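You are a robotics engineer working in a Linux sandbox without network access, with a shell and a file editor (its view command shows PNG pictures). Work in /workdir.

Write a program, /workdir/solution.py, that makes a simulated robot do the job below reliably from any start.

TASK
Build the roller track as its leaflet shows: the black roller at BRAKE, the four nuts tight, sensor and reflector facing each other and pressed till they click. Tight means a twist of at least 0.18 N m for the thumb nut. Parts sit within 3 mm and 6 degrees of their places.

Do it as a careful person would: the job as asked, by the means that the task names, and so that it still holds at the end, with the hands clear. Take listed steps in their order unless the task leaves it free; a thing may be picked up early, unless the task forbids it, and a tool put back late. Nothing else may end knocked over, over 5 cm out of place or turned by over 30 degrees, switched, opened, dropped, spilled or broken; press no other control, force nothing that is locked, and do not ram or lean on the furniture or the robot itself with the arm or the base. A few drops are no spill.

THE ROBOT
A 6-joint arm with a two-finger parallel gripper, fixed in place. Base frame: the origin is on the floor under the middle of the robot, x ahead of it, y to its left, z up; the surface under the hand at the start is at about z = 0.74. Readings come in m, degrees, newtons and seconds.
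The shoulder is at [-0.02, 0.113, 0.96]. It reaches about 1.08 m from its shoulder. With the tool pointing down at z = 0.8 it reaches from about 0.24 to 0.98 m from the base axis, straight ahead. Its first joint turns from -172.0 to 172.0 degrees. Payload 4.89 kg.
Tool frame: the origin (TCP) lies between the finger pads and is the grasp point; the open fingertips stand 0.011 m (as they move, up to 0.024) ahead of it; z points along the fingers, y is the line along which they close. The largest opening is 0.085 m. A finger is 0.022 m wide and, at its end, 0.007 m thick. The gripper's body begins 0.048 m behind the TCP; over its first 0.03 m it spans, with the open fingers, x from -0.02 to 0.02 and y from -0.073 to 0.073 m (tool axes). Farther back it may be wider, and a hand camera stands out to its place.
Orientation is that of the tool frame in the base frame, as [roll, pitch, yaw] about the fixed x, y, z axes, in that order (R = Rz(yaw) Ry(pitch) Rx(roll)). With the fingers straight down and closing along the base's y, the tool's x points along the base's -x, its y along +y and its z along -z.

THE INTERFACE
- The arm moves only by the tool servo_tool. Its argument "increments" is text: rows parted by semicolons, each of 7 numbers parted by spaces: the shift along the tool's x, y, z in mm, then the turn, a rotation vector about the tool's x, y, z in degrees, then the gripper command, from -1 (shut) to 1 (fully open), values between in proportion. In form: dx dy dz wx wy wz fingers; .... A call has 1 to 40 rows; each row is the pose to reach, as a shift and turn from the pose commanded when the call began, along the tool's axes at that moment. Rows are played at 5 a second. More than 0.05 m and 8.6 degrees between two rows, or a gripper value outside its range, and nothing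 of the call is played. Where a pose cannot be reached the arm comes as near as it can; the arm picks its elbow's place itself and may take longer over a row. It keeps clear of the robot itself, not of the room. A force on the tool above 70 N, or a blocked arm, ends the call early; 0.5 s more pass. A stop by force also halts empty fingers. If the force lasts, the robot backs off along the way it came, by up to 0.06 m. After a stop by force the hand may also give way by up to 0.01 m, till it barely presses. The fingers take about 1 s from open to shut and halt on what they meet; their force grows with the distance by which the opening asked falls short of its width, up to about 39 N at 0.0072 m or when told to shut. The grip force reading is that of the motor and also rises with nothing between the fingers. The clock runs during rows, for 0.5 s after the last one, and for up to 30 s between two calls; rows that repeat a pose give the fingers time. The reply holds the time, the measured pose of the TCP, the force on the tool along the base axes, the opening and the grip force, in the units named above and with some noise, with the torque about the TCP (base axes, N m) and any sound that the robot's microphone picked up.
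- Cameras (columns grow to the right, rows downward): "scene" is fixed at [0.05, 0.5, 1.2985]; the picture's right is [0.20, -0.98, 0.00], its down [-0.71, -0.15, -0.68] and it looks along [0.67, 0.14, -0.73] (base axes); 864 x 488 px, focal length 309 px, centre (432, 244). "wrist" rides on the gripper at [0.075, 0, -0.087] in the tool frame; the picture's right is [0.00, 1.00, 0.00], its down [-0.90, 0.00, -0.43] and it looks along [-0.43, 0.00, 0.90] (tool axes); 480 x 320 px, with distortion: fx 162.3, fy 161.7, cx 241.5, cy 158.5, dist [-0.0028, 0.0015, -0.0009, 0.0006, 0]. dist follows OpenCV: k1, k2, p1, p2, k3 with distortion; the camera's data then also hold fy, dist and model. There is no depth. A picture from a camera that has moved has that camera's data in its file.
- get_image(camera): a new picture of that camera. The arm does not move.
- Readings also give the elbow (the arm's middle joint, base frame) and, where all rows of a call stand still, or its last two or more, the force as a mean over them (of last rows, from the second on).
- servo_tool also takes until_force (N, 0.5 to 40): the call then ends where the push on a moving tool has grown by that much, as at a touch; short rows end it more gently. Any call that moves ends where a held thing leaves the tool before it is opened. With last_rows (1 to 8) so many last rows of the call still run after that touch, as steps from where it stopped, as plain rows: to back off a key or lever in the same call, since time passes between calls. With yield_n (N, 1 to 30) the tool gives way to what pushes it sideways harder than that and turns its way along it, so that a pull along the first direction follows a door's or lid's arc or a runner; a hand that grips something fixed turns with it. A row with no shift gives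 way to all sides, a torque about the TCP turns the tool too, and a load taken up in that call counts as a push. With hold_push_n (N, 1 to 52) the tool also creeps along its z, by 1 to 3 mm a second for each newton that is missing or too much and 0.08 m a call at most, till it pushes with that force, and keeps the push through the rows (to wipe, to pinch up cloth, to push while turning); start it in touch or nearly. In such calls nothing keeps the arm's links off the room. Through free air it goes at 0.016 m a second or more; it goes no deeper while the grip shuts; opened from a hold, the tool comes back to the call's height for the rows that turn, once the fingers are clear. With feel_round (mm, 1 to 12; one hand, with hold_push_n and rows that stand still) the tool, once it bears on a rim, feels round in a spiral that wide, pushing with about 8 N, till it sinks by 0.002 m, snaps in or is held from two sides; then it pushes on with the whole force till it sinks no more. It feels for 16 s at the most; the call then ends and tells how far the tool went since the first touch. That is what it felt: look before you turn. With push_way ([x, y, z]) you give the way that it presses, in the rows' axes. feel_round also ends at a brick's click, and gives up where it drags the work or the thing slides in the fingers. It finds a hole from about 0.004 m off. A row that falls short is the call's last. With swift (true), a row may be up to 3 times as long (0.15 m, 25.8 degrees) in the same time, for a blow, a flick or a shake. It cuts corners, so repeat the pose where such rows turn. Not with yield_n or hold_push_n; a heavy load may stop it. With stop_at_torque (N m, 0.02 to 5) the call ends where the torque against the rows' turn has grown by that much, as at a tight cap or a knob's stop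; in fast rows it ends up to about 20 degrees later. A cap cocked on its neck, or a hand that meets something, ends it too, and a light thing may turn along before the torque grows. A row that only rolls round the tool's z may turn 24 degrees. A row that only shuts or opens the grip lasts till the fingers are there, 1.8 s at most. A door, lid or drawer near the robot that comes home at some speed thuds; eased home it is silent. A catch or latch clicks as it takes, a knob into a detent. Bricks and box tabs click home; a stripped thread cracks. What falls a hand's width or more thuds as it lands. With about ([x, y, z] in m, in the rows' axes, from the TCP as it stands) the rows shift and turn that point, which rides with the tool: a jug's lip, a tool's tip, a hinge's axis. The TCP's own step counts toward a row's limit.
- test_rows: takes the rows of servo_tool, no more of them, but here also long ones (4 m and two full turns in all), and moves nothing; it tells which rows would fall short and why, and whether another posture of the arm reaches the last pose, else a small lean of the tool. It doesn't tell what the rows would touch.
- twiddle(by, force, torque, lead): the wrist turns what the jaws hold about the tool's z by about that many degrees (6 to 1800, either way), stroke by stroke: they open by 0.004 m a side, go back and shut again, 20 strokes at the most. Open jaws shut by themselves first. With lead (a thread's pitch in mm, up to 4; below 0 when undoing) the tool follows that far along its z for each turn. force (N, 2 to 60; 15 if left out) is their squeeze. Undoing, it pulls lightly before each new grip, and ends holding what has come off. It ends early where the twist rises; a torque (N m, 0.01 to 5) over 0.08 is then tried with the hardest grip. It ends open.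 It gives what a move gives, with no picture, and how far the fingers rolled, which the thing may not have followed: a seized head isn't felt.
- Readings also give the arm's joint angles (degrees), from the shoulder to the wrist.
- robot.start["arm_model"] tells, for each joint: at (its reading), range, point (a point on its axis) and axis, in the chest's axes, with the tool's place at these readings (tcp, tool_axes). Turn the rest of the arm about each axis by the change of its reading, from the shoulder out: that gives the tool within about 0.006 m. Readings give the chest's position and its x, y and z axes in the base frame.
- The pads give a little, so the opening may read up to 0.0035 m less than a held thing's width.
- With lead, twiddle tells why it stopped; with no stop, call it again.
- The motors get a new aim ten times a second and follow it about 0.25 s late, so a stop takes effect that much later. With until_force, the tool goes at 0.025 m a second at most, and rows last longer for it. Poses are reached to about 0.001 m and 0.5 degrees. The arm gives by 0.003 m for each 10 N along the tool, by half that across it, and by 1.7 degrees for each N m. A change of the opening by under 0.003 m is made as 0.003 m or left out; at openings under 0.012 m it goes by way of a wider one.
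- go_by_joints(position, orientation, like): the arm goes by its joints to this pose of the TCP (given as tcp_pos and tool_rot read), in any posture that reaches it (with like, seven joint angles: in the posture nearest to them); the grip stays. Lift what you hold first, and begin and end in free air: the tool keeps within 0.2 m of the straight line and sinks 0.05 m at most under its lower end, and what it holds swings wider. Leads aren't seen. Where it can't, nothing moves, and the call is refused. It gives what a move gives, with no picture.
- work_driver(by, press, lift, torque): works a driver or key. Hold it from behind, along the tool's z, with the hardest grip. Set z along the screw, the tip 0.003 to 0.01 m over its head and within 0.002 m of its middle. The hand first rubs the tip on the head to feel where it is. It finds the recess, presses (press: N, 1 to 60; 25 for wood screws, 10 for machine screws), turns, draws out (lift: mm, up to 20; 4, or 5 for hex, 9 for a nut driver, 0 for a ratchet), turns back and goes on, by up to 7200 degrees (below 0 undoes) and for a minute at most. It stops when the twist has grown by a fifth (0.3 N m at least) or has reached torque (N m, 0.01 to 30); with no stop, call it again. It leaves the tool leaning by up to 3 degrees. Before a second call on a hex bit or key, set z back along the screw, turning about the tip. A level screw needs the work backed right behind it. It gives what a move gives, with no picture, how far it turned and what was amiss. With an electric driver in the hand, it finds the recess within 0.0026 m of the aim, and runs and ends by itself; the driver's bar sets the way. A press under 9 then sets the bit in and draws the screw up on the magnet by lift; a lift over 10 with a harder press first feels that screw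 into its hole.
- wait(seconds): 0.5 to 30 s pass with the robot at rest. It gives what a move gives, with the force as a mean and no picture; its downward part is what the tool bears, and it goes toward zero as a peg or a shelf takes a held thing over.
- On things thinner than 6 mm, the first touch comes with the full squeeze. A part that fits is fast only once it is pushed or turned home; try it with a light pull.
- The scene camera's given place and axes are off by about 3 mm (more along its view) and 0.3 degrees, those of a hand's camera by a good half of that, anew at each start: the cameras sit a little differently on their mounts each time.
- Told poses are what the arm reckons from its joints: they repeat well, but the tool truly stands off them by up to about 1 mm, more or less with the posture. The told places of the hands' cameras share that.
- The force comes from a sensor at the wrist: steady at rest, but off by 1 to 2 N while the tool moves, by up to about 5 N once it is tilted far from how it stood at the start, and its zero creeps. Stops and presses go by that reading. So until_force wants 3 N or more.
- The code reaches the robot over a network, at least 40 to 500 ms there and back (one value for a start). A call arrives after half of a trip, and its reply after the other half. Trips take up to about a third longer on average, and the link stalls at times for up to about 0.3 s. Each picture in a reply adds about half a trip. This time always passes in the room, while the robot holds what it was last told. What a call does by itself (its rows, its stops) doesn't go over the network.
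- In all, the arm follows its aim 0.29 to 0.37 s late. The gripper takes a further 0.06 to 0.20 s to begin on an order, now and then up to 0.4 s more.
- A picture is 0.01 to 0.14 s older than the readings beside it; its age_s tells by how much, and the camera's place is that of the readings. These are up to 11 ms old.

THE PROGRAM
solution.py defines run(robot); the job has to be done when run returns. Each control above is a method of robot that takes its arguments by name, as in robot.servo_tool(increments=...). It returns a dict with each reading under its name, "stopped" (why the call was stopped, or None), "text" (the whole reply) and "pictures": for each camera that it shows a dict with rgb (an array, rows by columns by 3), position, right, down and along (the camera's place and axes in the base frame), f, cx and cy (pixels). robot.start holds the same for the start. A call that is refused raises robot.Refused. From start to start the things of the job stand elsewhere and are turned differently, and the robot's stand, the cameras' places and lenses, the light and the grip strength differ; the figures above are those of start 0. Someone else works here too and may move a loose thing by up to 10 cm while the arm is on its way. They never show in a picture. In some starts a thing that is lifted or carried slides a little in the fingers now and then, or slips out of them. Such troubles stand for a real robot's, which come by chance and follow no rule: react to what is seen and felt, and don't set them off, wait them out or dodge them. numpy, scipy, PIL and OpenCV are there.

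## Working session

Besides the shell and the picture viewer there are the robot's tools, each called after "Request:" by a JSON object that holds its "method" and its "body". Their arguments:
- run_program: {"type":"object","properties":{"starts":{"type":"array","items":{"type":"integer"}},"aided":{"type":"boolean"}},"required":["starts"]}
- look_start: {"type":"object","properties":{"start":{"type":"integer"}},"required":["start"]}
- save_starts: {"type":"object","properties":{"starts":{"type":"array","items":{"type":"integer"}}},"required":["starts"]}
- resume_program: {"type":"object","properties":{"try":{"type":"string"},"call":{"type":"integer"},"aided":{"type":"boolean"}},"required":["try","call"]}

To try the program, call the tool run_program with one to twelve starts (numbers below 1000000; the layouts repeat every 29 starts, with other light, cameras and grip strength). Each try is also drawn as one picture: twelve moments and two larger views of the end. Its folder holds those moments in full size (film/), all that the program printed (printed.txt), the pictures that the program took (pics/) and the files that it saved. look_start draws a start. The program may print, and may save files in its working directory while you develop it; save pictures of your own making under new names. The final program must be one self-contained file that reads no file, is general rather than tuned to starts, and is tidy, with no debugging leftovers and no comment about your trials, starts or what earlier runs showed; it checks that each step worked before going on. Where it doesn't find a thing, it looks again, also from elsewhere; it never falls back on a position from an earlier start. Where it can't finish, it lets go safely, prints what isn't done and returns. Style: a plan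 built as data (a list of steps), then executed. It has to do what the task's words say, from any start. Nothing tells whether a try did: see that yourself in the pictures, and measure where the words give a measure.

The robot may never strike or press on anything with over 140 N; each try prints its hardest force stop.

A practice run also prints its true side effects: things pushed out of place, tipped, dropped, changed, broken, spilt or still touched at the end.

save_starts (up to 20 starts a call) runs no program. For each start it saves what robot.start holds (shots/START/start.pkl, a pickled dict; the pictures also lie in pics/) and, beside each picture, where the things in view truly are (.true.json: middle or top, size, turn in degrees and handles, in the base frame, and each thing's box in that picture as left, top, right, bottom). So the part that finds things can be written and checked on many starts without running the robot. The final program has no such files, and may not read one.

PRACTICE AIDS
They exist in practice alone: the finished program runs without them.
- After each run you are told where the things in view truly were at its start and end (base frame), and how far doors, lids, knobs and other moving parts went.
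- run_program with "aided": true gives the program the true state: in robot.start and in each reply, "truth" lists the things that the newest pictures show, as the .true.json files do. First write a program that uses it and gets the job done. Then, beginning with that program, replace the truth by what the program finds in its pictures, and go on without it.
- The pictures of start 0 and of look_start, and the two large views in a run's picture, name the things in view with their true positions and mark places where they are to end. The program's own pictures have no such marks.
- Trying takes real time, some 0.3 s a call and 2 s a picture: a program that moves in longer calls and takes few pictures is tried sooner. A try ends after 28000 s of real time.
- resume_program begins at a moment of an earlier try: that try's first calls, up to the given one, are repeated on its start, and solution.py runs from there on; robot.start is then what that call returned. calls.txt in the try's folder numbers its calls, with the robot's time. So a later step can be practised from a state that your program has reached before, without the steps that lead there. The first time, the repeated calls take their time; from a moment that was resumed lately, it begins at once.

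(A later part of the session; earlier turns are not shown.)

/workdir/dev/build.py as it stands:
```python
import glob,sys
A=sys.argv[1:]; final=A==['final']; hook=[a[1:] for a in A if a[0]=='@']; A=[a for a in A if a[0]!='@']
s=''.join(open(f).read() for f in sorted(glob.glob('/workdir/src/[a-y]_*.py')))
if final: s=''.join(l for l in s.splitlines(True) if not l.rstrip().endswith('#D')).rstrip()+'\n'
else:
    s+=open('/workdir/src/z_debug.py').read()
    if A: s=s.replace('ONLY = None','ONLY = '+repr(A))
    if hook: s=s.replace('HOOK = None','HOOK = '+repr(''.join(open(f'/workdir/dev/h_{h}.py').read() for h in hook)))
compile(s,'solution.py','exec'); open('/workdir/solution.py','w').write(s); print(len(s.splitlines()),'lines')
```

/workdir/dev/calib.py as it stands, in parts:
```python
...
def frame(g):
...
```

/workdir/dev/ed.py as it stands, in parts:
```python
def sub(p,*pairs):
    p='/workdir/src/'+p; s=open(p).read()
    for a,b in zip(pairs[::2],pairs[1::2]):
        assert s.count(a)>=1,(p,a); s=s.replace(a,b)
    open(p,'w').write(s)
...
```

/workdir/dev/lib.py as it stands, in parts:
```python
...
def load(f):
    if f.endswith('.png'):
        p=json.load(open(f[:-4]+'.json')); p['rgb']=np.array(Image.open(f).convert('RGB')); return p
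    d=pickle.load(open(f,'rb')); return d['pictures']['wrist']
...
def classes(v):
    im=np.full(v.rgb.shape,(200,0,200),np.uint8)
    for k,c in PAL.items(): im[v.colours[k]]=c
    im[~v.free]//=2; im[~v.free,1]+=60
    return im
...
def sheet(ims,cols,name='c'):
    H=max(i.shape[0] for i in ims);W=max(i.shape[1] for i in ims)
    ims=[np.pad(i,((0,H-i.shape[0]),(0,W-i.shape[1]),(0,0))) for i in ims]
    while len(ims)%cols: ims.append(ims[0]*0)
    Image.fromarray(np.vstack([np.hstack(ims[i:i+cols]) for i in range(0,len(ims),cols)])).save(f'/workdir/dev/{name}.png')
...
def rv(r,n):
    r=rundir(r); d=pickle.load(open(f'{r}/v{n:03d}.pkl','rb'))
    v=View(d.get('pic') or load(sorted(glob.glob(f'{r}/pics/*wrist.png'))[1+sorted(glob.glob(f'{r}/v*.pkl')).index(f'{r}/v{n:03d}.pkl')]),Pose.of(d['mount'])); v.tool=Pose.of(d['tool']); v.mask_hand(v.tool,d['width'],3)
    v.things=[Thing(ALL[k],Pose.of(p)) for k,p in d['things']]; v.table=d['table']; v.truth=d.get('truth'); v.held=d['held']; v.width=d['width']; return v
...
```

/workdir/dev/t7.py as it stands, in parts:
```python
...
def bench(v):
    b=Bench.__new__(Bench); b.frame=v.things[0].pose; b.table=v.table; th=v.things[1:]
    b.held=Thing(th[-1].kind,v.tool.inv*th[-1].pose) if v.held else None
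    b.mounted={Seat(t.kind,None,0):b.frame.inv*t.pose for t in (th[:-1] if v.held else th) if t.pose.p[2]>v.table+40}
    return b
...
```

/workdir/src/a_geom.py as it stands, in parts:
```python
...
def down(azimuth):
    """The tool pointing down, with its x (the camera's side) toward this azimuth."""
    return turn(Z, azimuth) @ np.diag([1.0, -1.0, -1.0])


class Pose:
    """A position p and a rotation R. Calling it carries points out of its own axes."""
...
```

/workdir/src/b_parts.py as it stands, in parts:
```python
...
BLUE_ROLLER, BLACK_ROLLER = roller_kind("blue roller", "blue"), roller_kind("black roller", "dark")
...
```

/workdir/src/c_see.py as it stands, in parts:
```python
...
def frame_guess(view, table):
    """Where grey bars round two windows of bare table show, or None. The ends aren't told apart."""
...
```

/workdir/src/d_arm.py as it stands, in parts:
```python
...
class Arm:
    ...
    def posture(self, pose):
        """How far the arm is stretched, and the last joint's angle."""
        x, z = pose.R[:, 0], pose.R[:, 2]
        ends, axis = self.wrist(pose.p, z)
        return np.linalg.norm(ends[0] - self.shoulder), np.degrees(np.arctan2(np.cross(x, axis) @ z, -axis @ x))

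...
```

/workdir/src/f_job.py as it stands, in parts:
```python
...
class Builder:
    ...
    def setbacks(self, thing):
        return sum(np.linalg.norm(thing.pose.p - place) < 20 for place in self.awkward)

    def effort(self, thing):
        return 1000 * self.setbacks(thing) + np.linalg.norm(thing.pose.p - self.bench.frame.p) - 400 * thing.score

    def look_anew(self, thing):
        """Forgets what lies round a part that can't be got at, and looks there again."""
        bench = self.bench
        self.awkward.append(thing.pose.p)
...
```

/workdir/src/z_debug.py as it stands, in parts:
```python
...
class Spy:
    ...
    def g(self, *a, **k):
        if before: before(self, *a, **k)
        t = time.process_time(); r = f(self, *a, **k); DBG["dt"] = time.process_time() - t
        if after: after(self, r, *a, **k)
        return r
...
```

```bash
cd /workdir; sed -n 250,520p src/f_job.py
```

```text
            if not checked:
                opening = min(grasp.width + (RELEASE if pose in seats else 2 * kind.margin), 85)
                heappush(queue, (cost + self.hold_cost(pose * grasp.tool, opening, obstacles), next(order), True, chain))
                continue
            done.add(state)
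            if pose in seats:
                return chain
            if holding:
                offer(cost, chain, seats if grasp in kind.grasps else [], [grasp])
                offer(cost + 40, chain, stations, [grasp])
            else:
                offer(cost, chain, [pose], grasps)
        return None

    # Taking and putting

    def take(self, thing, pose, grasp):
        """Picks the part up, if it is still there; tells whether it was."""
        arm, bench, name = self.arm, self.bench, thing.kind.name
        relative = thing.pose.inv * pose * grasp.tool
        arm.opening = min(grasp.width + 2 * thing.kind.margin, 85)
        for _ in range(3):
            aim = thing.pose * relative
            self.travel(aim * Pose(-self.HOVER * Z))
            bench.observe()
            if thing not in bench.loose:
                return False
            if np.abs((aim.inv * thing.pose * relative).six).max() < 6:
                break
        aim = thing.pose * relative
        if not arm.reaches(aim):
            return False
        arm.move(aim * Pose(-45 * Z), step=10)
        if arm.touch(aim * Pose(-12 * Z), step=4) or arm.touch(aim):
            self.awkward.append(thing.pose.p)
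            self.balked.append(aim)
            raise Trouble(f"the fingers met something at the {name}")
        arm.fingers(0)
        bench.loose.remove(thing)
        if not -7 < arm.width - grasp.width < 3:
            arm.fingers(max(grasp.width, arm.width) + 2 * thing.kind.margin)
            raise Trouble(f"the fingers missed the {name}")
        bench.held, bench.grasp, self.taken_at = Thing(thing.kind, grasp.tool.inv), grasp, aim
        if bench.cradled(thing) and not bench.cradle_under(thing):
            bench.fixtures.append(Thing(CRADLE, thing.pose))
        arm.move(aim + 20 * Z, aim * Pose(-30 * Z) + 20 * Z, step=8)
        self.look_in_hand()
        return True

    def look_in_hand(self):
        bench = self.bench
        view = bench.picture()
        if not bench.measure_held(view):
            raise Trouble(f"the {bench.held.kind.name} sits badly in the fingers")
        return view

    def hover(self, place, height):
        """Brings the held part over a place in the frame's axes, and returns the tool's pose there."""
        bench = self.bench
        for _ in range(4):
            aim = bench.frame * place * bench.held.pose.inv
            self.travel(aim + height * Z)
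            if not bench.measure_frame(self.look_in_hand()):
                raise Trouble("the frame isn't where it was")
            better = bench.frame * place * bench.held.pose.inv
            if not self.arm.reaches(better + -8 * Z):
                raise Trouble(f"the {bench.held.kind.name} has slid too far in the fingers")
            if np.abs((aim.inv * better).six).max() < 2.5:
                break
        return better

    def let_go(self, opening):
        arm = self.arm
        arm.fingers(opening)
        self.bench.held = None
        arm.move(arm.pose * Pose(-25 * Z), arm.pose * Pose(-self.HOVER * Z), step=10)

    def put_down(self, pose):
        """Sets the held part down on the table."""
        arm, bench, kind = self.arm, self.bench, self.bench.held.kind
        self.travel(pose * bench.held.pose.inv + 25 * Z)
        self.look_in_hand()
        aim = pose * bench.held.pose.inv
        arm.move(aim + 12 * Z, step=5)
        arm.touch(aim + -8 * Z, force=4, step=1)
        self.let_go(arm.width + 2 * kind.margin)
        bench.loose.append(Thing(kind, pose, score=2.0, seen_from=250))     # so that it is the next one taken

    def insert(self, seat, place):
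        """Lowers the held part into its seat. Where it sticks, it is lifted and measured anew."""
        arm = self.arm
        for attempt in range(3):
            aim = self.hover(place, seat.entry + 16)
            rest = aim.p[2] + seat.catch
            for height in (9, 5.5, 3):
                arm.move(aim + (seat.entry + height) * Z, step=3)
            arm.touch(aim + (seat.catch - 2.5) * Z, step=1.5)
            stuck_at = np.inf
            while rest + 3 < arm.pose.p[2] < stuck_at - 3 and (attempt or seat.kind not in ROLLERS):
                stuck_at = arm.pose.p[2]
                arm.feel_round()
                arm.touch(arm.pose + (rest - 2.5 - arm.pose.p[2]) * Z, step=1.5)
            if arm.pose.p[2] < rest + 3:
                return
            arm.move(arm.pose + (aim.p[2] + seat.entry + 16 - arm.pose.p[2]) * Z, step=3)
        raise Trouble(f"the {seat.kind.name} doesn't go home")

    # The steps of the leaflet

    def check(self, seat, lift=0.0, glance=True):
        """Whether the part is in its seat, or so far above it. A glance needs no move."""
        bench, place = self.bench, seat.pose + lift * Z
        bench.mounted[seat] = place
        for swing in (None, 0, 60) if glance else (0, 60):
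            if swing is not None:
                self.arm.opening = 85
                self.look_at(bench.frame(place.p), 210, bench.toward_robot() + swing)
            view = bench.picture()
            if bench.measure_frame(view) and bench.shows(view, seat, place):
                return True
        del bench.mounted[seat]
        return False

    def fetch(self, seat):
        """Gets a part into the hand, held as its seat needs it. Returns its place in the frame's axes."""
        for _ in range(8):
            thing = self.find(seat.kind)
            chain = self.route(thing, seat) or self.route(thing, seat, self.stations(seat.kind))
            if chain is None:
                if self.setbacks(thing) and thing.kind not in ROLLERS:
                    self.slide_clear(thing)
                self.look_anew(thing)
            elif self.take(thing, *chain[0]):
                if len(chain) == 2:
                    return self.bench.frame.inv * chain[1][0]
                self.put_down(chain[1][0])
        raise Trouble(f"the {seat.kind.name} can't be got at")

    def mount(self, seat):
        arm = self.arm
        if self.begun is seat and self.check(seat, seat.catch, glance=False):
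            return
        place = self.fetch(seat)
        self.begun, arm.snapped = seat, False
        self.insert(seat, place)
        if seat.kind is NUT:
            arm.twiddle(420)
        self.let_go(arm.width + RELEASE)
        if not self.check(seat, seat.catch):
            raise Trouble(f"the {seat.kind.name} isn't in its seat")

    def come_down(self, seat, opening, height):
        """Lowers the empty hand over a seat till its fingertips are at this height or touch."""
        arm, bench = self.arm, self.bench
        place = Pose([*seat.pose.p[:2], height + FINGERTIP], bench.frame.R.T @ down(bench.toward_robot()))
        self.travel(bench.frame * place + 50 * Z)
        if not bench.measure_frame(bench.picture()):
            raise Trouble("the frame isn't where it was")
        arm.fingers(opening)
        for above in (24, 18):
            arm.move(bench.frame * place + above * Z, step=8)
        return arm.touch(bench.frame * place, step=1.5)

    def tighten(self, seat):
        arm = self.arm
        if self.come_down(seat, 38, RAIL_TOP + 3.5):
            raise Trouble("the fingers met something at the nut")
        for _ in range(6):
            stopped = arm.twiddle(1800)
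            if stopped:
                break
        self.let_go(44)
        if "torque asked" not in (stopped or ""):
            raise Trouble(stopped or "the nut doesn't get tight")
        if not self.check(seat):
            raise Trouble("the nut is tight, but not down on the rail")

    def press(self, seat):
        """Presses on the part's top with shut fingers, harder and harder till it clicks."""
        arm = self.arm
        if not self.come_down(seat, 0, seat.pose.p[2] + 18):
            raise Trouble(f"the fingers don't find the {seat.kind.name}")
        touched, free, depth = arm.pose, arm.reply["force"][2], 0
        while not arm.snapped and arm.reply["force"][2] - free < 45 and depth < 20:
            arm.play([arm.pose + -shift * Z for shift in (0.7, 1.4, 2, 2)])
            depth += 2
        arm.play([arm.pose + shift * Z for shift in np.linspace(0, depth + 4, 5)])
        arm.move(touched + 8 * Z, step=4)
        self.let_go(40)
        if not arm.snapped:
            raise Trouble(f"the {seat.kind.name} doesn't click")
        if not self.check(seat):
            raise Trouble(f"the {seat.kind.name} isn't down on its bracket")

    def withdraw(self):
        self.arm.opening = 85
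        self.look_at(self.bench.front((0, -60, 45)), 380, self.bench.toward_robot())

    # When something goes wrong

    def back_off(self):
        """Gets the hand clear and empty; a held part goes back to where it lay."""
        arm, bench = self.arm, self.bench
        arm.play([arm.pose])
        if arm.width < 5:
            bench.held = None
        if bench.held:
            arm.move(arm.pose + 50 * Z, step=8)
            self.travel(self.taken_at + 35 * Z)
            arm.touch(self.taken_at, force=4, step=1.5)
            self.let_go(arm.width + 2 * bench.held.kind.margin)
        else:
            self.let_go(max(arm.opening, arm.width + RELEASE))

    def recover(self):
        """Backs off, and looks what has become of the parts and the frame."""
        arm, bench = self.arm, self.bench
        self.back_off()
        if bench.front is None:
            return
        arm.opening = 85
        self.look_at(np.r_[arm.pose.p[:2], bench.table], 330)
        bench.observe()
        self.look_at(bench.frame((0, 0, 45)), 330, bench.toward_robot())
        if not bench.measure_frame(bench.picture()):
            self.find_frame()


def plan():
    """The steps in the leaflet's order: a name, what does it, and at which seat."""
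    steps = [("find the frame", Builder.find_frame), ("calibrate the camera", Builder.calibrate),
             ("find the parts", Builder.survey), ("bring the frame within reach", Builder.draw_frame_near)]
    for i, x in enumerate(SLOTS):
        name, kind = (f"blue roller {i}", BLUE_ROLLER) if i else ("black roller at BRAKE", BLACK_ROLLER)
        steps.append((f"lay in the {name}", Builder.mount, Seat(kind, Pose((x, 0, 46.7)), 17)))
    for i, y in enumerate((60, -60), 1):
        steps.append((f"put on guide rail {i}", Builder.mount, Seat(RAIL, Pose((-8, y, 68)), 28)))
    for i, (x, y) in enumerate(STUDS, 1):
        seat = Seat(NUT, Pose((x, y, RAIL_TOP + 7.4)), 12, catch=6)
        steps += [(f"start thumb nut {i}", Builder.mount, seat), (f"tighten thumb nut {i}", Builder.tighten, seat)]
    steps.append(("put on the end stop", Builder.mount, Seat(END_STOP, Pose((PIN_X, 0, 62)), 20)))
    for kind, y, yaw in ((REFLECTOR, PEG_Y, 180), (SENSOR, -PEG_Y, 0)):
        seat = Seat(kind, Pose((PEG_X, y, 82), turn(Z, yaw)), 14, catch=1.3)
        steps += [(f"put on the {kind.name}", Builder.mount, seat), (f"click the {kind.name} home", Builder.press, seat)]
    return steps + [("clear the hand", Builder.withdraw)]


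def run(robot):
    builder, steps = Builder(robot), plan()

    def works(name, *actions):
        try:
            for action, *arguments in actions:
                action(builder, *arguments)
        except (Trouble, robot.Refused) as trouble:
            print(f"{name}: {trouble}"[:80])
            return False
        return True

    for i, (name, *action) in enumerate(steps):
        log("==", name)  #D
        if not (works(name, action) or any(works(name, [Builder.recover], action) for _ in range(RETRIES))):
            works("let go", [Builder.back_off])
            print("Not done:", ", ".join(step[0] for step in steps[i:])[:60])
            return
    print("The roller track is built.")
```

```bash
cd /workdir/dev; python3 build.py; cat t41.py; cat t42.py; cat lib.py base.py | head -80
```

```text
1543 lines
# reach over all layouts, from the truth
from lib import *
import types
from multiprocessing import Pool
def log(*a): pass
def one(s):
    T=json.load(open(glob.glob(f'/workdir/shots/{s}/pics/*scene.true.json')[0])); T=T if isinstance(T,list) else T.get('things',T)
    B=Builder(types.SimpleNamespace(start=pickle.load(open(f'/workdir/shots/{s}/start.pkl','rb')))); b,arm=B.bench,B.arm
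    K={'black':BLACK_ROLLER,'blue':BLUE_ROLLER,'guide':RAIL,'end':END_STOP,'thumb':NUT}
    for t in T:
        c=1000*np.array(t['centre']); k=t['name'].split()[0]; R=turn(Z,t['yaw'])
        if k=='track': b.frame=b.front=Pose([*c[:2],740],R)
        elif k in K: b.loose.append(Thing(K[k],Pose(c,R)))
    b.fixtures.append(Thing(LEAFLET,b.front))
    farthest = [(x, y, STUD_TOP + 45) for x, y in STUDS] + [(PEG_X, y, PEG_TOP + 60) for y in (-PEG_Y, PEG_Y)]
    ex=max(arm.posture(Pose(p, down(0)))[0] for p in b.frame(farthest)) - arm.STRETCH
    if ex>-2: b.frame=b.frame+min(ex+6,44)*unit((arm.shoulder-b.frame.p)*(1,1,0))
    st=[max(arm.posture(Pose(b.frame((x,y,z)),down(0)))[0] for x,y in P) for P,z in ((STUDS,102),(STUDS,125),([(PEG_X,PEG_Y)],105),([(PEG_X,PEG_Y)],135))]
    out=f'{s} ex {ex:.0f} stud/peg {np.round(st)}'
    seats={x[2].kind:x[2] for x in plan() if len(x)>2 and x[0]!="lay in the blue roller 6"}
    for t in sorted(b.loose,key=lambda t:-np.linalg.norm((t.pose.p-arm.shoulder)[:2]))[:4]:
        if np.linalg.norm((t.pose.p-arm.shoulder)[:2])<900: break
        ch=B.route(t,seats[t.kind])
        out+=f' | {t.kind.name[:5]} '+(str([(round(angle((p*g.tool).R[:,2],-Z)),round(arm.posture(p*g.tool)[0]),g.cost) for p,g in ch]) if ch else 'NONE')
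    return out
if __name__=='__main__':
    for o in Pool(2).map(one,list(map(int,sys.argv[1:])) or range(29)): print(o)
from lib import *
import types
def log(*a): pass
s=8
T=json.load(open(glob.glob(f'/workdir/shots/{s}/pics/*scene.true.json')[0])); T=T if isinstance(T,list) else T.get('things',T)
B=Builder(types.SimpleNamespace(start=pickle.load(open(f'/workdir/shots/{s}/start.pkl','rb')))); b,arm=B.bench,B.arm
K={'black':BLACK_ROLLER,'blue':BLUE_ROLLER,'guide':RAIL,'end':END_STOP,'thumb':NUT}
for t in T:
    c=1000*np.array(t['centre']); k=t['name'].split()[0]; R=turn(Z,t['yaw'])
    if k=='track': b.frame=b.front=Pose([*c[:2],740],R)
    elif k in K: b.loose.append(Thing(K[k],Pose(c,R)))
b.fixtures.append(Thing(LEAFLET,b.front)); b.frame=b.frame+42*unit((arm.shoulder-b.frame.p)*(1,1,0))
t=max(b.loose,key=lambda t:t.pose.p[0]); obs=b.obstacles(but=t); out=[]
for lean,(past,shift),spin,a in product((-27,-33,-39,-45,-48,33,39,45,51,57),((7.5,0),(5.5,0),(7,6),(5.5,6),(5.5,9)),(0,4,-4,8,-8,12,-12,15,-15),(0,180)):
    g=grasp((0,shift*np.sign(-lean),0),turn(X,lean)@-Z,X,past,30); tool=t.pose*Pose(R=turn(Z,a)@turn(Y,spin))*g.tool
    st=max(arm.posture(x)[0] for x in (tool,tool+15*Z,tool*Pose(-22*Z)))
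    if st>807: continue
    room=min(b.clearance(tool*Pose(-k*Z),42,obs) for k in (0,22,70))
    if room>.5: out.append((round(st,1),lean,past,shift,spin,round(room,1),round(arm.posture(tool)[1])))
for o in sorted(out):
    if o[1]<0 or o[4]==0: print(*o)
seats=[x[2] for x in plan() if len(x)>2][1:7]
for seat in seats:
    ch=B.route(t,seat); print(seat.pose.p[0],ch and [(round(angle((p*g.tool).R[:,2],-Z)),round(arm.posture(p*g.tool)[0]),g.cost) for p,g in ch])
import glob,pickle,json,time,sys,os
os.environ['OPENBLAS_NUM_THREADS']='1'
from PIL import Image
exec(''.join(open(f).read() for f in sorted(glob.glob('/workdir/src/[a-y]_*.py'))))
np.set_printoptions(precision=2,suppress=True,linewidth=170)
def load(f):
    if f.endswith('.png'):
        p=json.load(open(f[:-4]+'.json')); p['rgb']=np.array(Image.open(f).convert('RGB')); return p
    d=pickle.load(open(f,'rb')); return d['pictures']['wrist']
def toolof(d): return Pose(1000*np.array(d['tcp_pos']),Rotation.from_euler('xyz',d['tool_rot'],degrees=True).as_matrix())
_d=pickle.load(open('/workdir/shots/0/start.pkl','rb')); M0=toolof(_d).inv*View(_d['pictures']['wrist']).told
def wv(f,mount=Pose(),w=85,grow=4):
    v=View(load(f),mount); v.tool=v.told*M0.inv; v.mask_hand(v.tool,w,grow); return v
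PAL=dict(table=(120,110,60),grey=(110,120,140),white=(255,255,255),dark=(0,0,0),blue=(0,0,255),red=(255,0,0),orange=(255,130,0),yellow=(255,255,0))
def classes(v):
    im=np.full(v.rgb.shape,(200,0,200),np.uint8)
    for k,c in PAL.items(): im[v.colours[k]]=c
    im[~v.free]//=2; im[~v.free,1]+=60
    return im
def draw(v,items,sc=2,im=None):
    im=cv2.resize(v.rgb.clip(0,255).astype(np.uint8) if im is None else im,None,fx=sc,fy=sc,interpolation=cv2.INTER_CUBIC)
    for shape,pose in items:
        e=pose.inv(v.eye.p); P,_=shape.edges(e); P=P[~shape.hides(e,P)]
        for p in np.rint((v.project(pose(P))+.5)*sc-.5).astype(int):
            if 0<=p[0]<im.shape[1] and 0<=p[1]<im.shape[0]: im[p[1],p[0]]=(0,255,0)
    return im
def sheet(ims,cols,name='c'):
    H=max(i.shape[0] for i in ims);W=max(i.shape[1] for i in ims)
    ims=[np.pad(i,((0,H-i.shape[0]),(0,W-i.shape[1]),(0,0))) for i in ims]
    while len(ims)%cols: ims.append(ims[0]*0)
    Image.fromarray(np.vstack([np.hstack(ims[i:i+cols]) for i in range(0,len(ims),cols)])).save(f'/workdir/dev/{name}.png')
ALL={k.name:k for k in KINDS+[TRACK]}
def rundir(r): return sorted(glob.glob(f'/workdir/runs/{r}'))[-1] if '_' in r else sorted(glob.glob(f'/workdir/runs/*_start{r}'))[-1]
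def rv(r,n):
    r=rundir(r); d=pickle.load(open(f'{r}/v{n:03d}.pkl','rb'))
    v=View(d.get('pic') or load(sorted(glob.glob(f'{r}/pics/*wrist.png'))[1+sorted(glob.glob(f'{r}/v*.pkl')).index(f'{r}/v{n:03d}.pkl')]),Pose.of(d['mount'])); v.tool=Pose.of(d['tool']); v.mask_hand(v.tool,d['width'],3)
    v.things=[Thing(ALL[k],Pose.of(p)) for k,p in d['things']]; v.table=d['table']; v.truth=d.get('truth'); v.held=d['held']; v.width=d['width']; return v
def overlay(v,sc,things=None,im=None):
    things=v.things if things is None else things
    im=cv2.resize(v.rgb.clip(0,255).astype(np.uint8) if im is None else im,None,fx=sc,fy=sc,interpolation=cv2.INTER_CUBIC)
    for t in things:
        e=t.pose.inv(v.eye.p); P,_=t.kind.shape.edges(e); P=t.pose(P[~t.kind.shape.hides(e,P)])
        P=P[v.at(v.free,P)]
        for o in things:
            if o is not t and len(P): P=P[~o.kind.shape.hides(o.pose.inv(v.eye.p),o.pose.inv(P))]
        for p in np.rint((v.project(P)+.5)*sc-.5).astype(int):
            if 0<=p[0]<im.shape[1] and 0<=p[1]<im.shape[0]: im[p[1],p[0]]=(0,255,0) if t.kind is TRACK else (0,255,255)
    return im
import numpy as np, cv2, pickle, time
from scipy.spatial.transform import Rotation as Rot

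def rot_of(rpy): return Rot.from_euler('xyz', rpy, degrees=True).as_matrix()
def Rz(a): return Rot.from_euler('z', a, degrees=True).as_matrix()
def Ry(a): return Rot.from_euler('y', a, degrees=True).as_matrix()
def Rx(a): return Rot.from_euler('x', a, degrees=True).as_matrix()
def down(az):
    """fingers down, tool x (camera side) toward azimuth az"""
    return Rz(az) @ np.diag([1., -1., -1.])
def unit(az): return np.array([np.cos(np.radians(az)), np.sin(np.radians(az)), 0.])

class Arm:
    def __init__(s, robot):
        s.r = robot; s.g = 1.0; s.take(robot.start); s.n=0
    def take(s, d):
        s.d = d; s.p = np.array(d['tcp_pos']); s.R = rot_of(d['tool_rot']); return d
    def rows(s, poses, step=0.045, ang=8.0):
        out=[]; p0,R0=s.p,s.R; pa,Ra=p0,R0
        for pb,Rb,g in poses:
            w=Rot.from_matrix(Ra.T@Rb).as_rotvec()
            n=max(1,int(np.ceil(max(np.linalg.norm(pb-pa)/step,np.degrees(np.linalg.norm(w))/ang))))
            for k in range(1,n+1):
                p=pa+(pb-pa)*k/n; R=Ra@Rot.from_rotvec(w*k/n).as_matrix()
                out.append([*(R0.T@(p-p0)*1000),*np.degrees(Rot.from_matrix(R0.T@R).as_rotvec()),g])
            pa,Ra=pb,Rb
        return out
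    def fmt(s, rows): return '; '.join(' '.join(f'{v:.3f}' for v in r) for r in rows)
    def move(s, p, R=None, g=None, step=0.045, ang=8.0, hold=1, **kw):
        R = s.R if R is None else R
        if g is not None: s.g=g
        rows=s.rows([(np.array(p,float),R,s.g)]*(1+hold),step,ang)
```

```bash
cd /workdir/dev; cat > e6.py <<'EOF'
from ed import *
sub('f_job.py','''    def effort(self, thing):
        return 1000 * self.setbacks(thing) + np.linalg.norm(thing.pose.p - self.bench.frame.p) - 400 * thing.score
''','''    def effort(self, thing):
        """Near and clear finds go first, but before them a roller that takes a leaning hand and so a roomy slot."""
        remote = thing.kind is BLUE_ROLLER and self.arm.posture(Pose(thing.pose.p, down(0)))[0] > self.arm.STRETCH + 40
        distance = 0 if remote else np.linalg.norm(thing.pose.p - self.bench.frame.p)
        return 1000 * self.setbacks(thing) + distance - 400 * thing.score
''')
EOF
cat ed.py; python3 e6.py; cat > t44.py <<'EOF'
from lib import *
import types
for s in range(29):
    T=json.load(open(glob.glob(f'/workdir/shots/{s}/pics/*scene.true.json')[0])); T=T if isinstance(T,list) else T.get('things',T)
    B=Builder(types.SimpleNamespace(start=pickle.load(open(f'/workdir/shots/{s}/start.pkl','rb')))); arm=B.arm
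    print(s,sorted([round(arm.posture(Pose(1000*np.array(t['centre']),down(0)))[0]) for t in T if 'roller' in t['name'] and t['name'].split()[0] in('blue','black')])[-4:], [round(arm.posture(Pose(1000*np.array(t['centre']),down(0)))[0]) for t in T if t['name'].startswith('black')])
EOF
python3 t44.py
```

```text
def sub(p,*pairs):
    p='/workdir/src/'+p; s=open(p).read()
    for a,b in zip(pairs[::2],pairs[1::2]):
        assert s.count(a)>=1,(p,a); s=s.replace(a,b)
    open(p,'w').write(s)
def repl(p,start,end,new):
    p='/workdir/src/'+p; s=open(p).read(); i=s.index(start); j=s.index(end,i+len(start)) if end else len(s)
    open(p,'w').write(s[:i]+new+s[j:])
0 [767, 780, 797, 817] [780]
1 [810, 817, 831, 850] [802]
2 [737, 755, 770, 806] [721]
3 [707, 714, 729, 738] [688]
4 [778, 844, 864, 888] [765]
5 [733, 763, 764, 767] [652]
6 [737, 776, 817, 860] [776]
7 [706, 718, 757, 810] [706]
8 [775, 870, 902, 937] [743]
9 [680, 705, 719, 766] [675]
10 [810, 823, 839, 871] [781]
11 [729, 731, 766, 768] [701]
12 [767, 767, 816, 868] [767]
13 [808, 809, 810, 814] [808]
14 [693, 703, 721, 741] [670]
15 [789, 808, 830, 855] [808]
16 [751, 761, 794, 830] [761]
17 [803, 836, 841, 875] [801]
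18 [754, 792, 832, 874] [792]
19 [701, 725, 753, 784] [725]
20 [805, 808, 815, 849] [805]
21 [802, 818, 851, 886] [818]
22 [760, 792, 800, 843] [721]
23 [746, 765, 788, 815] [765]
24 [714, 731, 753, 778] [731]
25 [723, 747, 749, 778] [650]
26 [803, 804, 805, 812] [803]
27 [801, 817, 827, 883] [771]
28 [807, 818, 832, 849] [798]
```

```bash
cd /workdir/dev; python3 build.py
```

```text
1546 lines
```

Request:
{"method": "run_program", "body": {"starts": [95,79,59,62,85,75], "aided": true}}

```text
start 95: the simulator could not run this start; take another

start 79: the program ran to its end; ended at 1757 s after 480 calls; force stops 0; side effects: none; picture: runs/029_start79/film.png
truly, at the start (base frame, m): track frame middle [0.637, 0.544, 0.784], turned -45.0 degrees; black brake roller middle [0.481, 0.825, 0.761], turned -59.0 degrees; blue roller middle [0.419, 0.927, 0.761], turned -59.0 degrees; blue roller middle [0.45, 0.876, 0.761], turned -59.0 degrees; blue roller middle [0.513, 0.774, 0.761], turned -59.0 degrees; blue roller middle [0.862, 0.43, 0.761], turned -65.0 degrees; blue roller middle [0.887, 0.376, 0.761], turned -65.0 degrees; blue roller middle [0.912, 0.321, 0.761], turned -65.0 degrees; guide rail middle [0.418, 0.449, 0.748], turned -46.0 degrees; guide rail middle [0.475, 0.481, 0.748], turned 127.0 degrees; end stop middle [0.728, 0.192, 0.758], turned 115.0 degrees; thumb nut middle [0.286, 0.671, 0.747], turned -3.0 degrees; thumb nut middle [0.403, 0.689, 0.747], turned -99.0 degrees; light sensor middle [0.73, 0.313, 0.751], turned -112.0 degrees; reflector middle [0.67, 0.228, 0.762], turned -68.0 degrees
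truly, at the end (base frame, m): track frame middle [0.636, 0.543, 0.784], turned -45.0 degrees; black brake roller middle [0.533, 0.646, 0.787], turned -45.0 degrees; blue roller middle [0.565, 0.613, 0.787], turned -44.0 degrees; blue roller middle [0.663, 0.516, 0.787], turned -45.0 degrees; blue roller middle [0.63, 0.549, 0.787], turned -45.0 degrees; blue roller middle [0.597, 0.581, 0.787], turned -45.0 degrees; blue roller middle [0.696, 0.484, 0.787], turned -45.0 degrees; blue roller middle [0.729, 0.451, 0.787], turned -45.0 degrees; guide rail middle [0.588, 0.506, 0.808], turned -45.0 degrees; guide rail middle [0.673, 0.591, 0.808], turned 135.0 degrees; end stop middle [0.755, 0.425, 0.802], turned 135.0 degrees; thumb nut middle [0.591, 0.672, 0.823], turned -39.0 degrees; thumb nut middle [0.754, 0.511, 0.823], turned 130.0 degrees; thumb nut middle [0.506, 0.587, 0.823], turned -136.0 degrees; thumb nut middle [0.67, 0.425, 0.823], turned 96.0 degrees; light sensor middle [0.62, 0.44, 0.822], turned -44.0 degrees
lay in the black roller at BRAKE: stopped in row 8: the held thing left the tool
The roller track is built.

start 59: the program ran to its end; ended at 1688 s after 522 calls; force stops 0; side effects: none; picture: runs/029_start59/film.png
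truly, at the start (base frame, m): track frame middle [0.576, 0.683, 0.784], turned -47.0 degrees; black brake roller middle [0.268, 0.886, 0.761], turned -7.0 degrees; blue roller middle [0.149, 0.9, 0.761], turned -7.0 degrees; blue roller middle [0.209, 0.893, 0.761], turned -7.0 degrees; blue roller middle [0.328, 0.879, 0.761], turned -7.0 degrees; blue roller middle [0.813, 0.538, 0.761], turned -42.0 degrees; blue roller middle [0.857, 0.498, 0.761], turned -42.0 degrees; blue roller middle [0.902, 0.458, 0.761], turned -42.0 degrees; guide rail middle [0.4, 0.513, 0.748], turned -44.0 degrees; guide rail middle [0.464, 0.542, 0.748], turned 128.0 degrees; end stop middle [0.524, 0.356, 0.758], turned -66.0 degrees; thumb nut middle [0.28, 0.705, 0.747], turned -65.0 degrees; thumb nut middle [0.644, 0.349, 0.747], turned -66.0 degrees; thumb nut middle [0.244, 0.646, 0.747], turned 127.0 degrees; thumb nut middle [0.77, 0.354, 0.747], turned 84.0 degrees; light sensor middle [0.694, 0.396, 0.751], turned 25.0 degrees
truly, at the end (base frame, m): track frame middle [0.551, 0.65, 0.784], turned -47.0 degrees; black brake roller middle [0.451, 0.757, 0.787], turned -47.0 degrees; blue roller middle [0.639, 0.555, 0.787], turned -47.0 degrees; blue roller middle [0.608, 0.589, 0.787], turned -47.0 degrees; blue roller middle [0.577, 0.623, 0.787], turned -47.0 degrees; blue roller middle [0.514, 0.69, 0.787], turned -47.0 degrees; blue roller middle [0.546, 0.656, 0.787], turned -47.0 degrees; blue roller middle [0.482, 0.723, 0.787], turned -47.0 degrees; guide rail middle [0.502, 0.614, 0.808], turned -47.0 degrees; guide rail middle [0.589, 0.697, 0.808], turned 133.0 degrees; end stop middle [0.665, 0.527, 0.802], turned -47.0 degrees; thumb nut middle [0.423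, 0.699, 0.823], turned -101.0 degrees; thumb nut middle [0.511, 0.781, 0.823], turned -50.0 degrees; thumb nut middle [0.58, 0.531, 0.823], turned 75.0 degrees; thumb nut middle [0.668, 0.613, 0.823], turned 94.0 degrees; light sensor middle [0.531, 0.548, 0.822], turned -47.0 degrees
The roller track is built.

start 62: the program ran to its end; ended at 124 s after 60 calls; force stops 0; side effects: none; picture: runs/029_start62/film.png
truly, at the start (base frame, m): track frame middle [0.704, 0.517, 0.784], turned -48.0 degrees; black brake roller middle [0.501, 0.754, 0.761], turned -32.0 degrees; blue roller middle [0.4, 0.819, 0.761], turned -32.0 degrees; blue roller middle [0.451, 0.787, 0.761], turned -32.0 degrees; blue roller middle [0.552, 0.722, 0.761], turned -32.0 degrees; blue roller middle [0.931, 0.384, 0.761], turned -48.0 degrees; blue roller middle [0.971, 0.34, 0.761], turned -48.0 degrees; blue roller middle [1.011, 0.295, 0.761], turned -48.0 degrees; guide rail middle [0.511, 0.388, 0.748], turned -43.0 degrees; guide rail middle [0.503, 0.479, 0.748], turned -45.0 degrees; end stop middle [0.808, 0.033, 0.758], turned 37.0 degrees; thumb nut middle [0.359, 0.524, 0.747], turned -66.0 degrees; thumb nut middle [0.859, 0.124, 0.747], turned -107.0 degrees; thumb nut middle [0.404, 0.68, 0.747], turned 172.0 degrees; thumb nut middle [0.765, 0.16, 0.747], turned 3.0 degrees; light sensor middle [0.743, 0.266, 0.751], turned -175.0 degrees
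truly, at the end (base frame, m): track frame middle [0.704, 0.517, 0.784], turned -48.0 degrees; black brake roller middle [0.501, 0.754, 0.761], turned -32.0 degrees; blue roller middle [0.4, 0.819, 0.761], turned -32.0 degrees; blue roller middle [0.451, 0.787, 0.761], turned -32.0 degrees; blue roller middle [0.552, 0.722, 0.761], turned -32.0 degrees; blue roller middle [0.931, 0.384, 0.761], turned -48.0 degrees; blue roller middle [0.971, 0.34, 0.761], turned -48.0 degrees; blue roller middle [1.011, 0.295, 0.761], turned -48.0 degrees; guide rail middle [0.511, 0.388, 0.748], turned -43.0 degrees; guide rail middle [0.503, 0.479, 0.748], turned -45.0 degrees; end stop middle [0.808, 0.033, 0.758], turned 37.0 degrees; thumb nut middle [0.359, 0.524, 0.747], turned -66.0 degrees; thumb nut middle [0.859, 0.124, 0.747], turned -107.0 degrees; thumb nut middle [0.404, 0.68, 0.747], turned 172.0 degrees; thumb nut middle [0.765, 0.16, 0.747], turned 3.0 degrees; light sensor middle [0.743, 0.266, 0.751], turned -175.0 degrees
find the frame: the arm didn't get where it was sent
find the frame: the arm didn't get where it was sent
find the frame: the arm didn't get where it was sent
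find the frame: the arm didn't get where it was sent
find the frame: the arm didn't get where it was sent
find the frame: the arm didn't get where it was sent
Not done: find the frame, calibrate the camera, find the parts, bring

start 85: the program ran to its end; ended at 1680 s after 513 calls; force stops 0; side effects: none; picture: runs/029_start85/film.png
truly, at the start (base frame, m): track frame middle [0.582, 0.665, 0.784], turned -48.0 degrees; black brake roller middle [0.305, 0.845, 0.761], turned -83.0 degrees; blue roller middle [0.29, 0.964, 0.761], turned -83.0 degrees; blue roller middle [0.297, 0.905, 0.761], turned -83.0 degrees; blue roller middle [0.312, 0.786, 0.761], turned -83.0 degrees; blue roller middle [0.807, 0.497, 0.761], turned -47.0 degrees; blue roller middle [0.849, 0.454, 0.761], turned -47.0 degrees; blue roller middle [0.89, 0.41, 0.761], turned -47.0 degrees; guide rail middle [0.373, 0.529, 0.748], turned -36.0 degrees; guide rail middle [0.522, 0.464, 0.748], turned -45.0 degrees; end stop middle [0.521, 0.374, 0.758], turned -99.0 degrees; thumb nut middle [0.225, 0.713, 0.747], turned -173.0 degrees; thumb nut middle [0.65, 0.259, 0.747], turned -2.0 degrees; thumb nut middle [0.372, 0.637, 0.747], turned 19.0 degrees; thumb nut middle [0.798, 0.27, 0.747], turned -155.0 degrees; light sensor middle [0.704, 0.442, 0.751], turned 50.0 degrees
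truly, at the end (base frame, m): track frame middle [0.561, 0.638, 0.784], turned -48.0 degrees; black brake roller middle [0.463, 0.747, 0.787], turned -48.0 degrees; blue roller middle [0.494, 0.713, 0.787], turned -48.0 degrees; blue roller middle [0.648, 0.542, 0.787], turned -48.0 degrees; blue roller middle [0.556, 0.644, 0.787], turned -48.0 degrees; blue roller middle [0.526, 0.678, 0.787], turned -48.0 degrees; blue roller middle [0.617, 0.576, 0.787], turned -48.0 degrees; blue roller middle [0.587, 0.61, 0.787], turned -48.0 degrees; guide rail middle [0.511, 0.604, 0.808], turned -48.0 degrees; guide rail middle [0.601, 0.684, 0.808], turned 132.0 degrees; end stop middle [0.673, 0.514, 0.802], turned -48.0 degrees; thumb nut middle [0.588, 0.519, 0.823], turned 128.0 degrees; thumb nut middle [0.524, 0.77, 0.823], turned 13.0 degrees; thumb nut middle [0.434, 0.69, 0.823], turned -7.0 degrees; thumb nut middle [0.677, 0.599, 0.823], turned -147.0 degrees; light sensor middle [0.54, 0.537, 0.822], turned -48.0 degrees
The roller track is built.

start 75: the program ran to its end; ended at 1631 s after 490 calls; force stops 0; side effects: none; picture: runs/029_start75/film.png
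truly, at the start (base frame, m): track frame middle [0.641, 0.538, 0.784], turned -44.0 degrees; black brake roller middle [0.449, 0.822, 0.761], turned -60.0 degrees; blue roller middle [0.389, 0.926, 0.761], turned -60.0 degrees; blue roller middle [0.419, 0.874, 0.761], turned -60.0 degrees; blue roller middle [0.479, 0.77, 0.761], turned -60.0 degrees; blue roller middle [0.848, 0.386, 0.761], turned -30.0 degrees; blue roller middle [0.9, 0.356, 0.761], turned -30.0 degrees; blue roller middle [0.952, 0.326, 0.761], turned -30.0 degrees; guide rail middle [0.44, 0.387, 0.748], turned -47.0 degrees; guide rail middle [0.503, 0.436, 0.748], turned -44.0 degrees; end stop middle [0.911, 0.121, 0.758], turned 170.0 degrees; thumb nut middle [0.297, 0.511, 0.747], turned 136.0 degrees; thumb nut middle [0.795, 0.132, 0.747], turned 99.0 degrees; thumb nut middle [0.353, 0.599, 0.747], turned -116.0 degrees; thumb nut middle [0.721, 0.092, 0.747], turned -69.0 degrees; light sensor middle [0.684, 0.223, 0.751], turned -152.0 degrees
truly, at the end (base frame, m): track frame middle [0.641, 0.537, 0.784], turned -44.0 degrees; black brake roller middle [0.536, 0.64, 0.787], turned -44.0 degrees; blue roller middle [0.569, 0.607, 0.787], turned -44.0 degrees; blue roller middle [0.734, 0.447, 0.787], turned -44.0 degrees; blue roller middle [0.636, 0.544, 0.787], turned -44.0 degrees; blue roller middle [0.603, 0.575, 0.787], turned -44.0 degrees; blue roller middle [0.668, 0.512, 0.787], turned -44.0 degrees; blue roller middle [0.7, 0.479, 0.787], turned -44.0 degrees; guide rail middle [0.593, 0.5, 0.808], turned -44.0 degrees; guide rail middle [0.677, 0.586, 0.808], turned -44.0 degrees; end stop middle [0.761, 0.421, 0.802], turned -44.0 degrees; thumb nut middle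 [0.594, 0.666, 0.823], turned 108.0 degrees; thumb nut middle [0.676, 0.42, 0.823], turned 110.0 degrees; thumb nut middle [0.51, 0.58, 0.823], turned -141.0 degrees; thumb nut middle [0.759, 0.506, 0.823], turned -53.0 degrees; light sensor middle [0.626, 0.435, 0.822], turned -44.0 degrees
The roller track is built.
```

```bash
cd /workdir; ls runs | grep 029; echo; tail -n 25 runs/029_start95/log.txt | cut -c1-260; echo; head -n 40 runs/029_start62/log.txt | cut -c1-400; grep -c -i "reach" runs/029_*/log.txt
```

```text
029_start59
029_start62
029_start75
029_start79
029_start85
029_start95

        err [-0.13 0.33 -0.23 0.07 -0.22 -0.10]
   #455 t1480 servo {'until_force': 6} 8 p [140.81 -207.98 44.63] F [ 0.2  0.6 -0.2] w 36.0 
        err [0.61 -0.14 0.58 0.07 -0.22 -0.10]
   #456 t1481 servo  1 p [140.81 -207.98 44.73] F [ 0.   0.4 -0.1] w 22.1 
   #457 t1484 servo  8 p [141.54 -206.72 95.43] F [ 0.4  0.2 -1.6] w 22.1 
        err [-0.40 0.18 -0.24 0.06 -0.22 0.40]
   #458 picture
  held 0.93 0.89 [-0.47 -0.42 0.80 0.00 -1.14 -0.02]
 insert reflector
   #459 t1490 servo  27 p [60.20 85.26 135.33] F [ 0.5 -0.1 -0.7] w 22.1 
        err [-0.74 -1.22 1.11 -0.09 -0.04 -0.29]
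   #460 picture
  held 0.88 0.94 [-0.27 -0.09 0.75 -0.00 -1.30 -0.00]
  frame 0.86 [649.78 556.13 -44.12]
   #461 t1492 servo  4 p [61.53 85.39 129.73] F [ 0.1  0.3 -0.2] w 22.1 
        err [-0.32 0.45 -0.33 -0.10 -0.20 0.08]
   #462 t1493 servo  3 p [61.05 86.18 126.03] F [ 0.1  0.4 -0.6] w 22.1 
        err [0.46 -0.04 -0.11 0.10 0.20 0.08]
   #463 t1494 servo  2 p [60.77 86.32 122.83] F [ 0.1  0.3 -0.9] w 22.1 
        err [0.59 -0.32 0.59 -0.10 -0.20 0.08]
   #464 t1496 servo {'until_force': 6} 13 p [60.77 86.61 114.03] F [-0.2  3.6 -2.2] w 22.1 stopped in row 9: touch
        err [1.09 -0.31 -8.80 -0.10 0.50 0.08]
   #465 t1498 servo {'until_force': 6} 7 p [60.92 86.89 111.13] F [-0.1  4.2 -1.9] w 22.1 stopped in row 5: touch
        err [1.30 -0.17 -5.89 0.20 0.10 0.08]
   #466 t1516 servo {'hold_push_n': 12, 'feel_round': 3, 'push_way': [-0.02443217815265315, 0.003489609420105868, 0.9996953992575999]} 5 p [62.51 89.13 105.93] F [-2.6 -5.5  9.2] w 22.1 out of reach, approached as far as the arm can: row 5 (row 5: joint 3 at i

== find the frame
 find_frame
   #1 t2 servo  8 p [518.40 425.50 1138.70] F [ 0.  -0.2 -0.3] w 85.2 
        err [0.16 0.41 0.59 0.02 -0.00 -0.15]
   #2 picture
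   #3 t6 servo  14 p [138.80 621.90 1139.50] F [ 0.1 -0.4  0. ] w 85.2 
        err [-1.05 -0.54 -0.39 -0.15 -0.00 0.34]
   #4 picture
   #5 t12 servo  24 p [687.40 32.80 1140.60] F [-0.1 -0.5  0. ] w 85.2 
        err [-2.45 1.81 -1.70 -0.05 -0.30 -0.35]
   #6 picture
   #7 t16 servo  33 p [240.00 263.00 1140.80] F [ 0.1 -0.3 -0.5] w 85.2 out of reach, approached as far as the arm can: row 15 (row 15: the arm would meet the robot's body; short by 0.006 m and 1.0 degrees)
        err [498.34 -292.71 68.48 -7.54 -2.88 78.74]
!! TROUBLE the arm didn't get where it was sent
 recover
   #8 t17 servo  1 p [240.30 262.90 1140.90] F [ 0.3 -0.6 -0.5] w 85.2 
   #9 t18 servo  1 p [240.30 262.90 1140.90] F [ 0.5 -0.4 -0.5] w 85.2 
   #10 t21 servo  9 p [242.30 266.90 1210.90] F [-0.2 -0.2  0. ] w 85.2 
        err [0.56 0.65 -0.14 0.00 0.00 0.00]
 find_frame
   #11 t23 servo  10 p [414.70 515.70 1137.60] F [-0.1 -0.3  0.6] w 85.2 
        err [-0.42 -0.50 1.62 0.25 0.40 0.34]
   #12 picture
   #13 t27 servo  14 p [-0.80 620.60 1140.50] F [ 0.  -0.2 -0.2] w 85.2 
        err [2.38 0.81 -0.92 0.22 -0.30 -0.16]
   #14 picture
   #15 t33 servo  24 p [664.20 168.50 1136.80] F [-0.2  0.3  0.1] w 85.2 
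        err [-1.96 0.64 2.21 0.01 0.40 -0.06]
   #16 picture
   #17 t37 servo  32 p [247.30 275.20 1137.50] F [-0.1  0.5  0. ] w 85.2 out of reach, approached as far as the arm can: row 13 (row 13: the arm would meet the robot's body; short by 0.025 m and 3.0 degrees)
        err [561.57 -326.31 80.70 -8.95 -2.10 90.33]
!! TROUBLE the arm didn't get where it was sent
 recover
   #18 t38 servo  1 p [247.60 275.20 1137.50] F [0.  0.5 0.1] w 85.2 
   #19 t39 servo  1 p [247.60 275.20 1137.50] F [-0.3  0.  -0.1] w 85.2 
   #20 t41 servo  9 p [249.90 279.10 1207.10] F [-0.5 -0.4 -0.8] w 85.2 
        err [0.85 0.05 0.26 0.00 0.00 0.00]
 find_frame
   #21 t44 servo  10 p [411.50 518.40 1139.60] F [-0.8 -0.6 -0.1] w 85.2 
        err [-0.56 2.53 -0.42 0.01 0.10 -0.05]
runs/029_start59/log.txt:1
runs/029_start62/log.txt:6
runs/029_start75/log.txt:1
runs/029_start79/log.txt:1
runs/029_start85/log.txt:1
runs/029_start95/log.txt:2
```

```bash
cd /workdir; tail -n 3 runs/029_start95/log.txt; grep -i "out of reach" runs/029_start{59,75,79,85,95}/log.txt | cut -c1-200; ls runs/029_start95 | grep -v pkl; ls -la --time-style=full-iso runs/029_start95/log.txt runs/029_start79/log.txt runs/029_start85/log.txt; grep -n "TROUBLE\|draw_frame" runs/029_start95/log.txt; ls runs/029_start62 | head -30
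```

```text
   #465 t1498 servo {'until_force': 6} 7 p [60.92 86.89 111.13] F [-0.1  4.2 -1.9] w 22.1 stopped in row 5: touch
        err [1.30 -0.17 -5.89 0.20 0.10 0.08]
   #466 t1516 servo {'hold_push_n': 12, 'feel_round': 3, 'push_way': [-0.02443217815265315, 0.003489609420105868, 0.9996953992575999]} 5 p [62.51 89.13 105.93] F [-2.6 -5.5  9.2] w 22.1 out of reach, approached as far as the arm can: row 5 (row 5: joint 3 at its end (1 is at the shoulder); short by 0.0 m and 0.0 degrees)|the tool went since the first touch: [0.0028, 0.0008, -0.0002]
runs/029_start95/log.txt:   #466 t1516 servo {'hold_push_n': 12, 'feel_round': 3, 'push_way': [-0.02443217815265315, 0.003489609420105868, 0.9996953992575999]} 5 p [62.51 89.13 105.93] F [-2.6 -5.5  9
log.txt
pics
printed.txt
solution.py
-rw-r--r-- 1 agent agent 56981 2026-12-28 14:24:07.816611916 +0000 runs/029_start79/log.txt
-rw-r--r-- 1 agent agent 61092 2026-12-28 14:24:36.400612961 +0000 runs/029_start85/log.txt
-rw-r--r-- 1 agent agent 55390 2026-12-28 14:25:45.971234725 +0000 runs/029_start95/log.txt
41: draw_frame_near
830:!! TROUBLE stopped in row 4: the held thing left the tool; the commanded pose is now the measured one
calls.txt
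film
film.png
log.txt
pics
printed.txt
solution.py
v002.pkl
v004.pkl
v006.pkl
v012.pkl
v014.pkl
v016.pkl
v022.pkl
v024.pkl
v026.pkl
v032.pkl
v034.pkl
v036.pkl
v042.pkl
v044.pkl
v046.pkl
v052.pkl
v054.pkl
v056.pkl
```

```bash
cd /workdir/dev; rm -f c.png; cat > t45.py <<'EOF'
from lib import *
ims=[]
for n in (2,4,6,12):
    v=rv('029_start62',n); g=frame_guess(v,740); print(n,frame_guess.best,g and g.six)
    ims+= [v.rgb.clip(0,255).astype(np.uint8),classes(v)]
sheet(ims[:6],2)
EOF
python3 t45.py
```

```text
2 0.8 None
4 0.8 None
6 0.8 None
12 0.8 None
```

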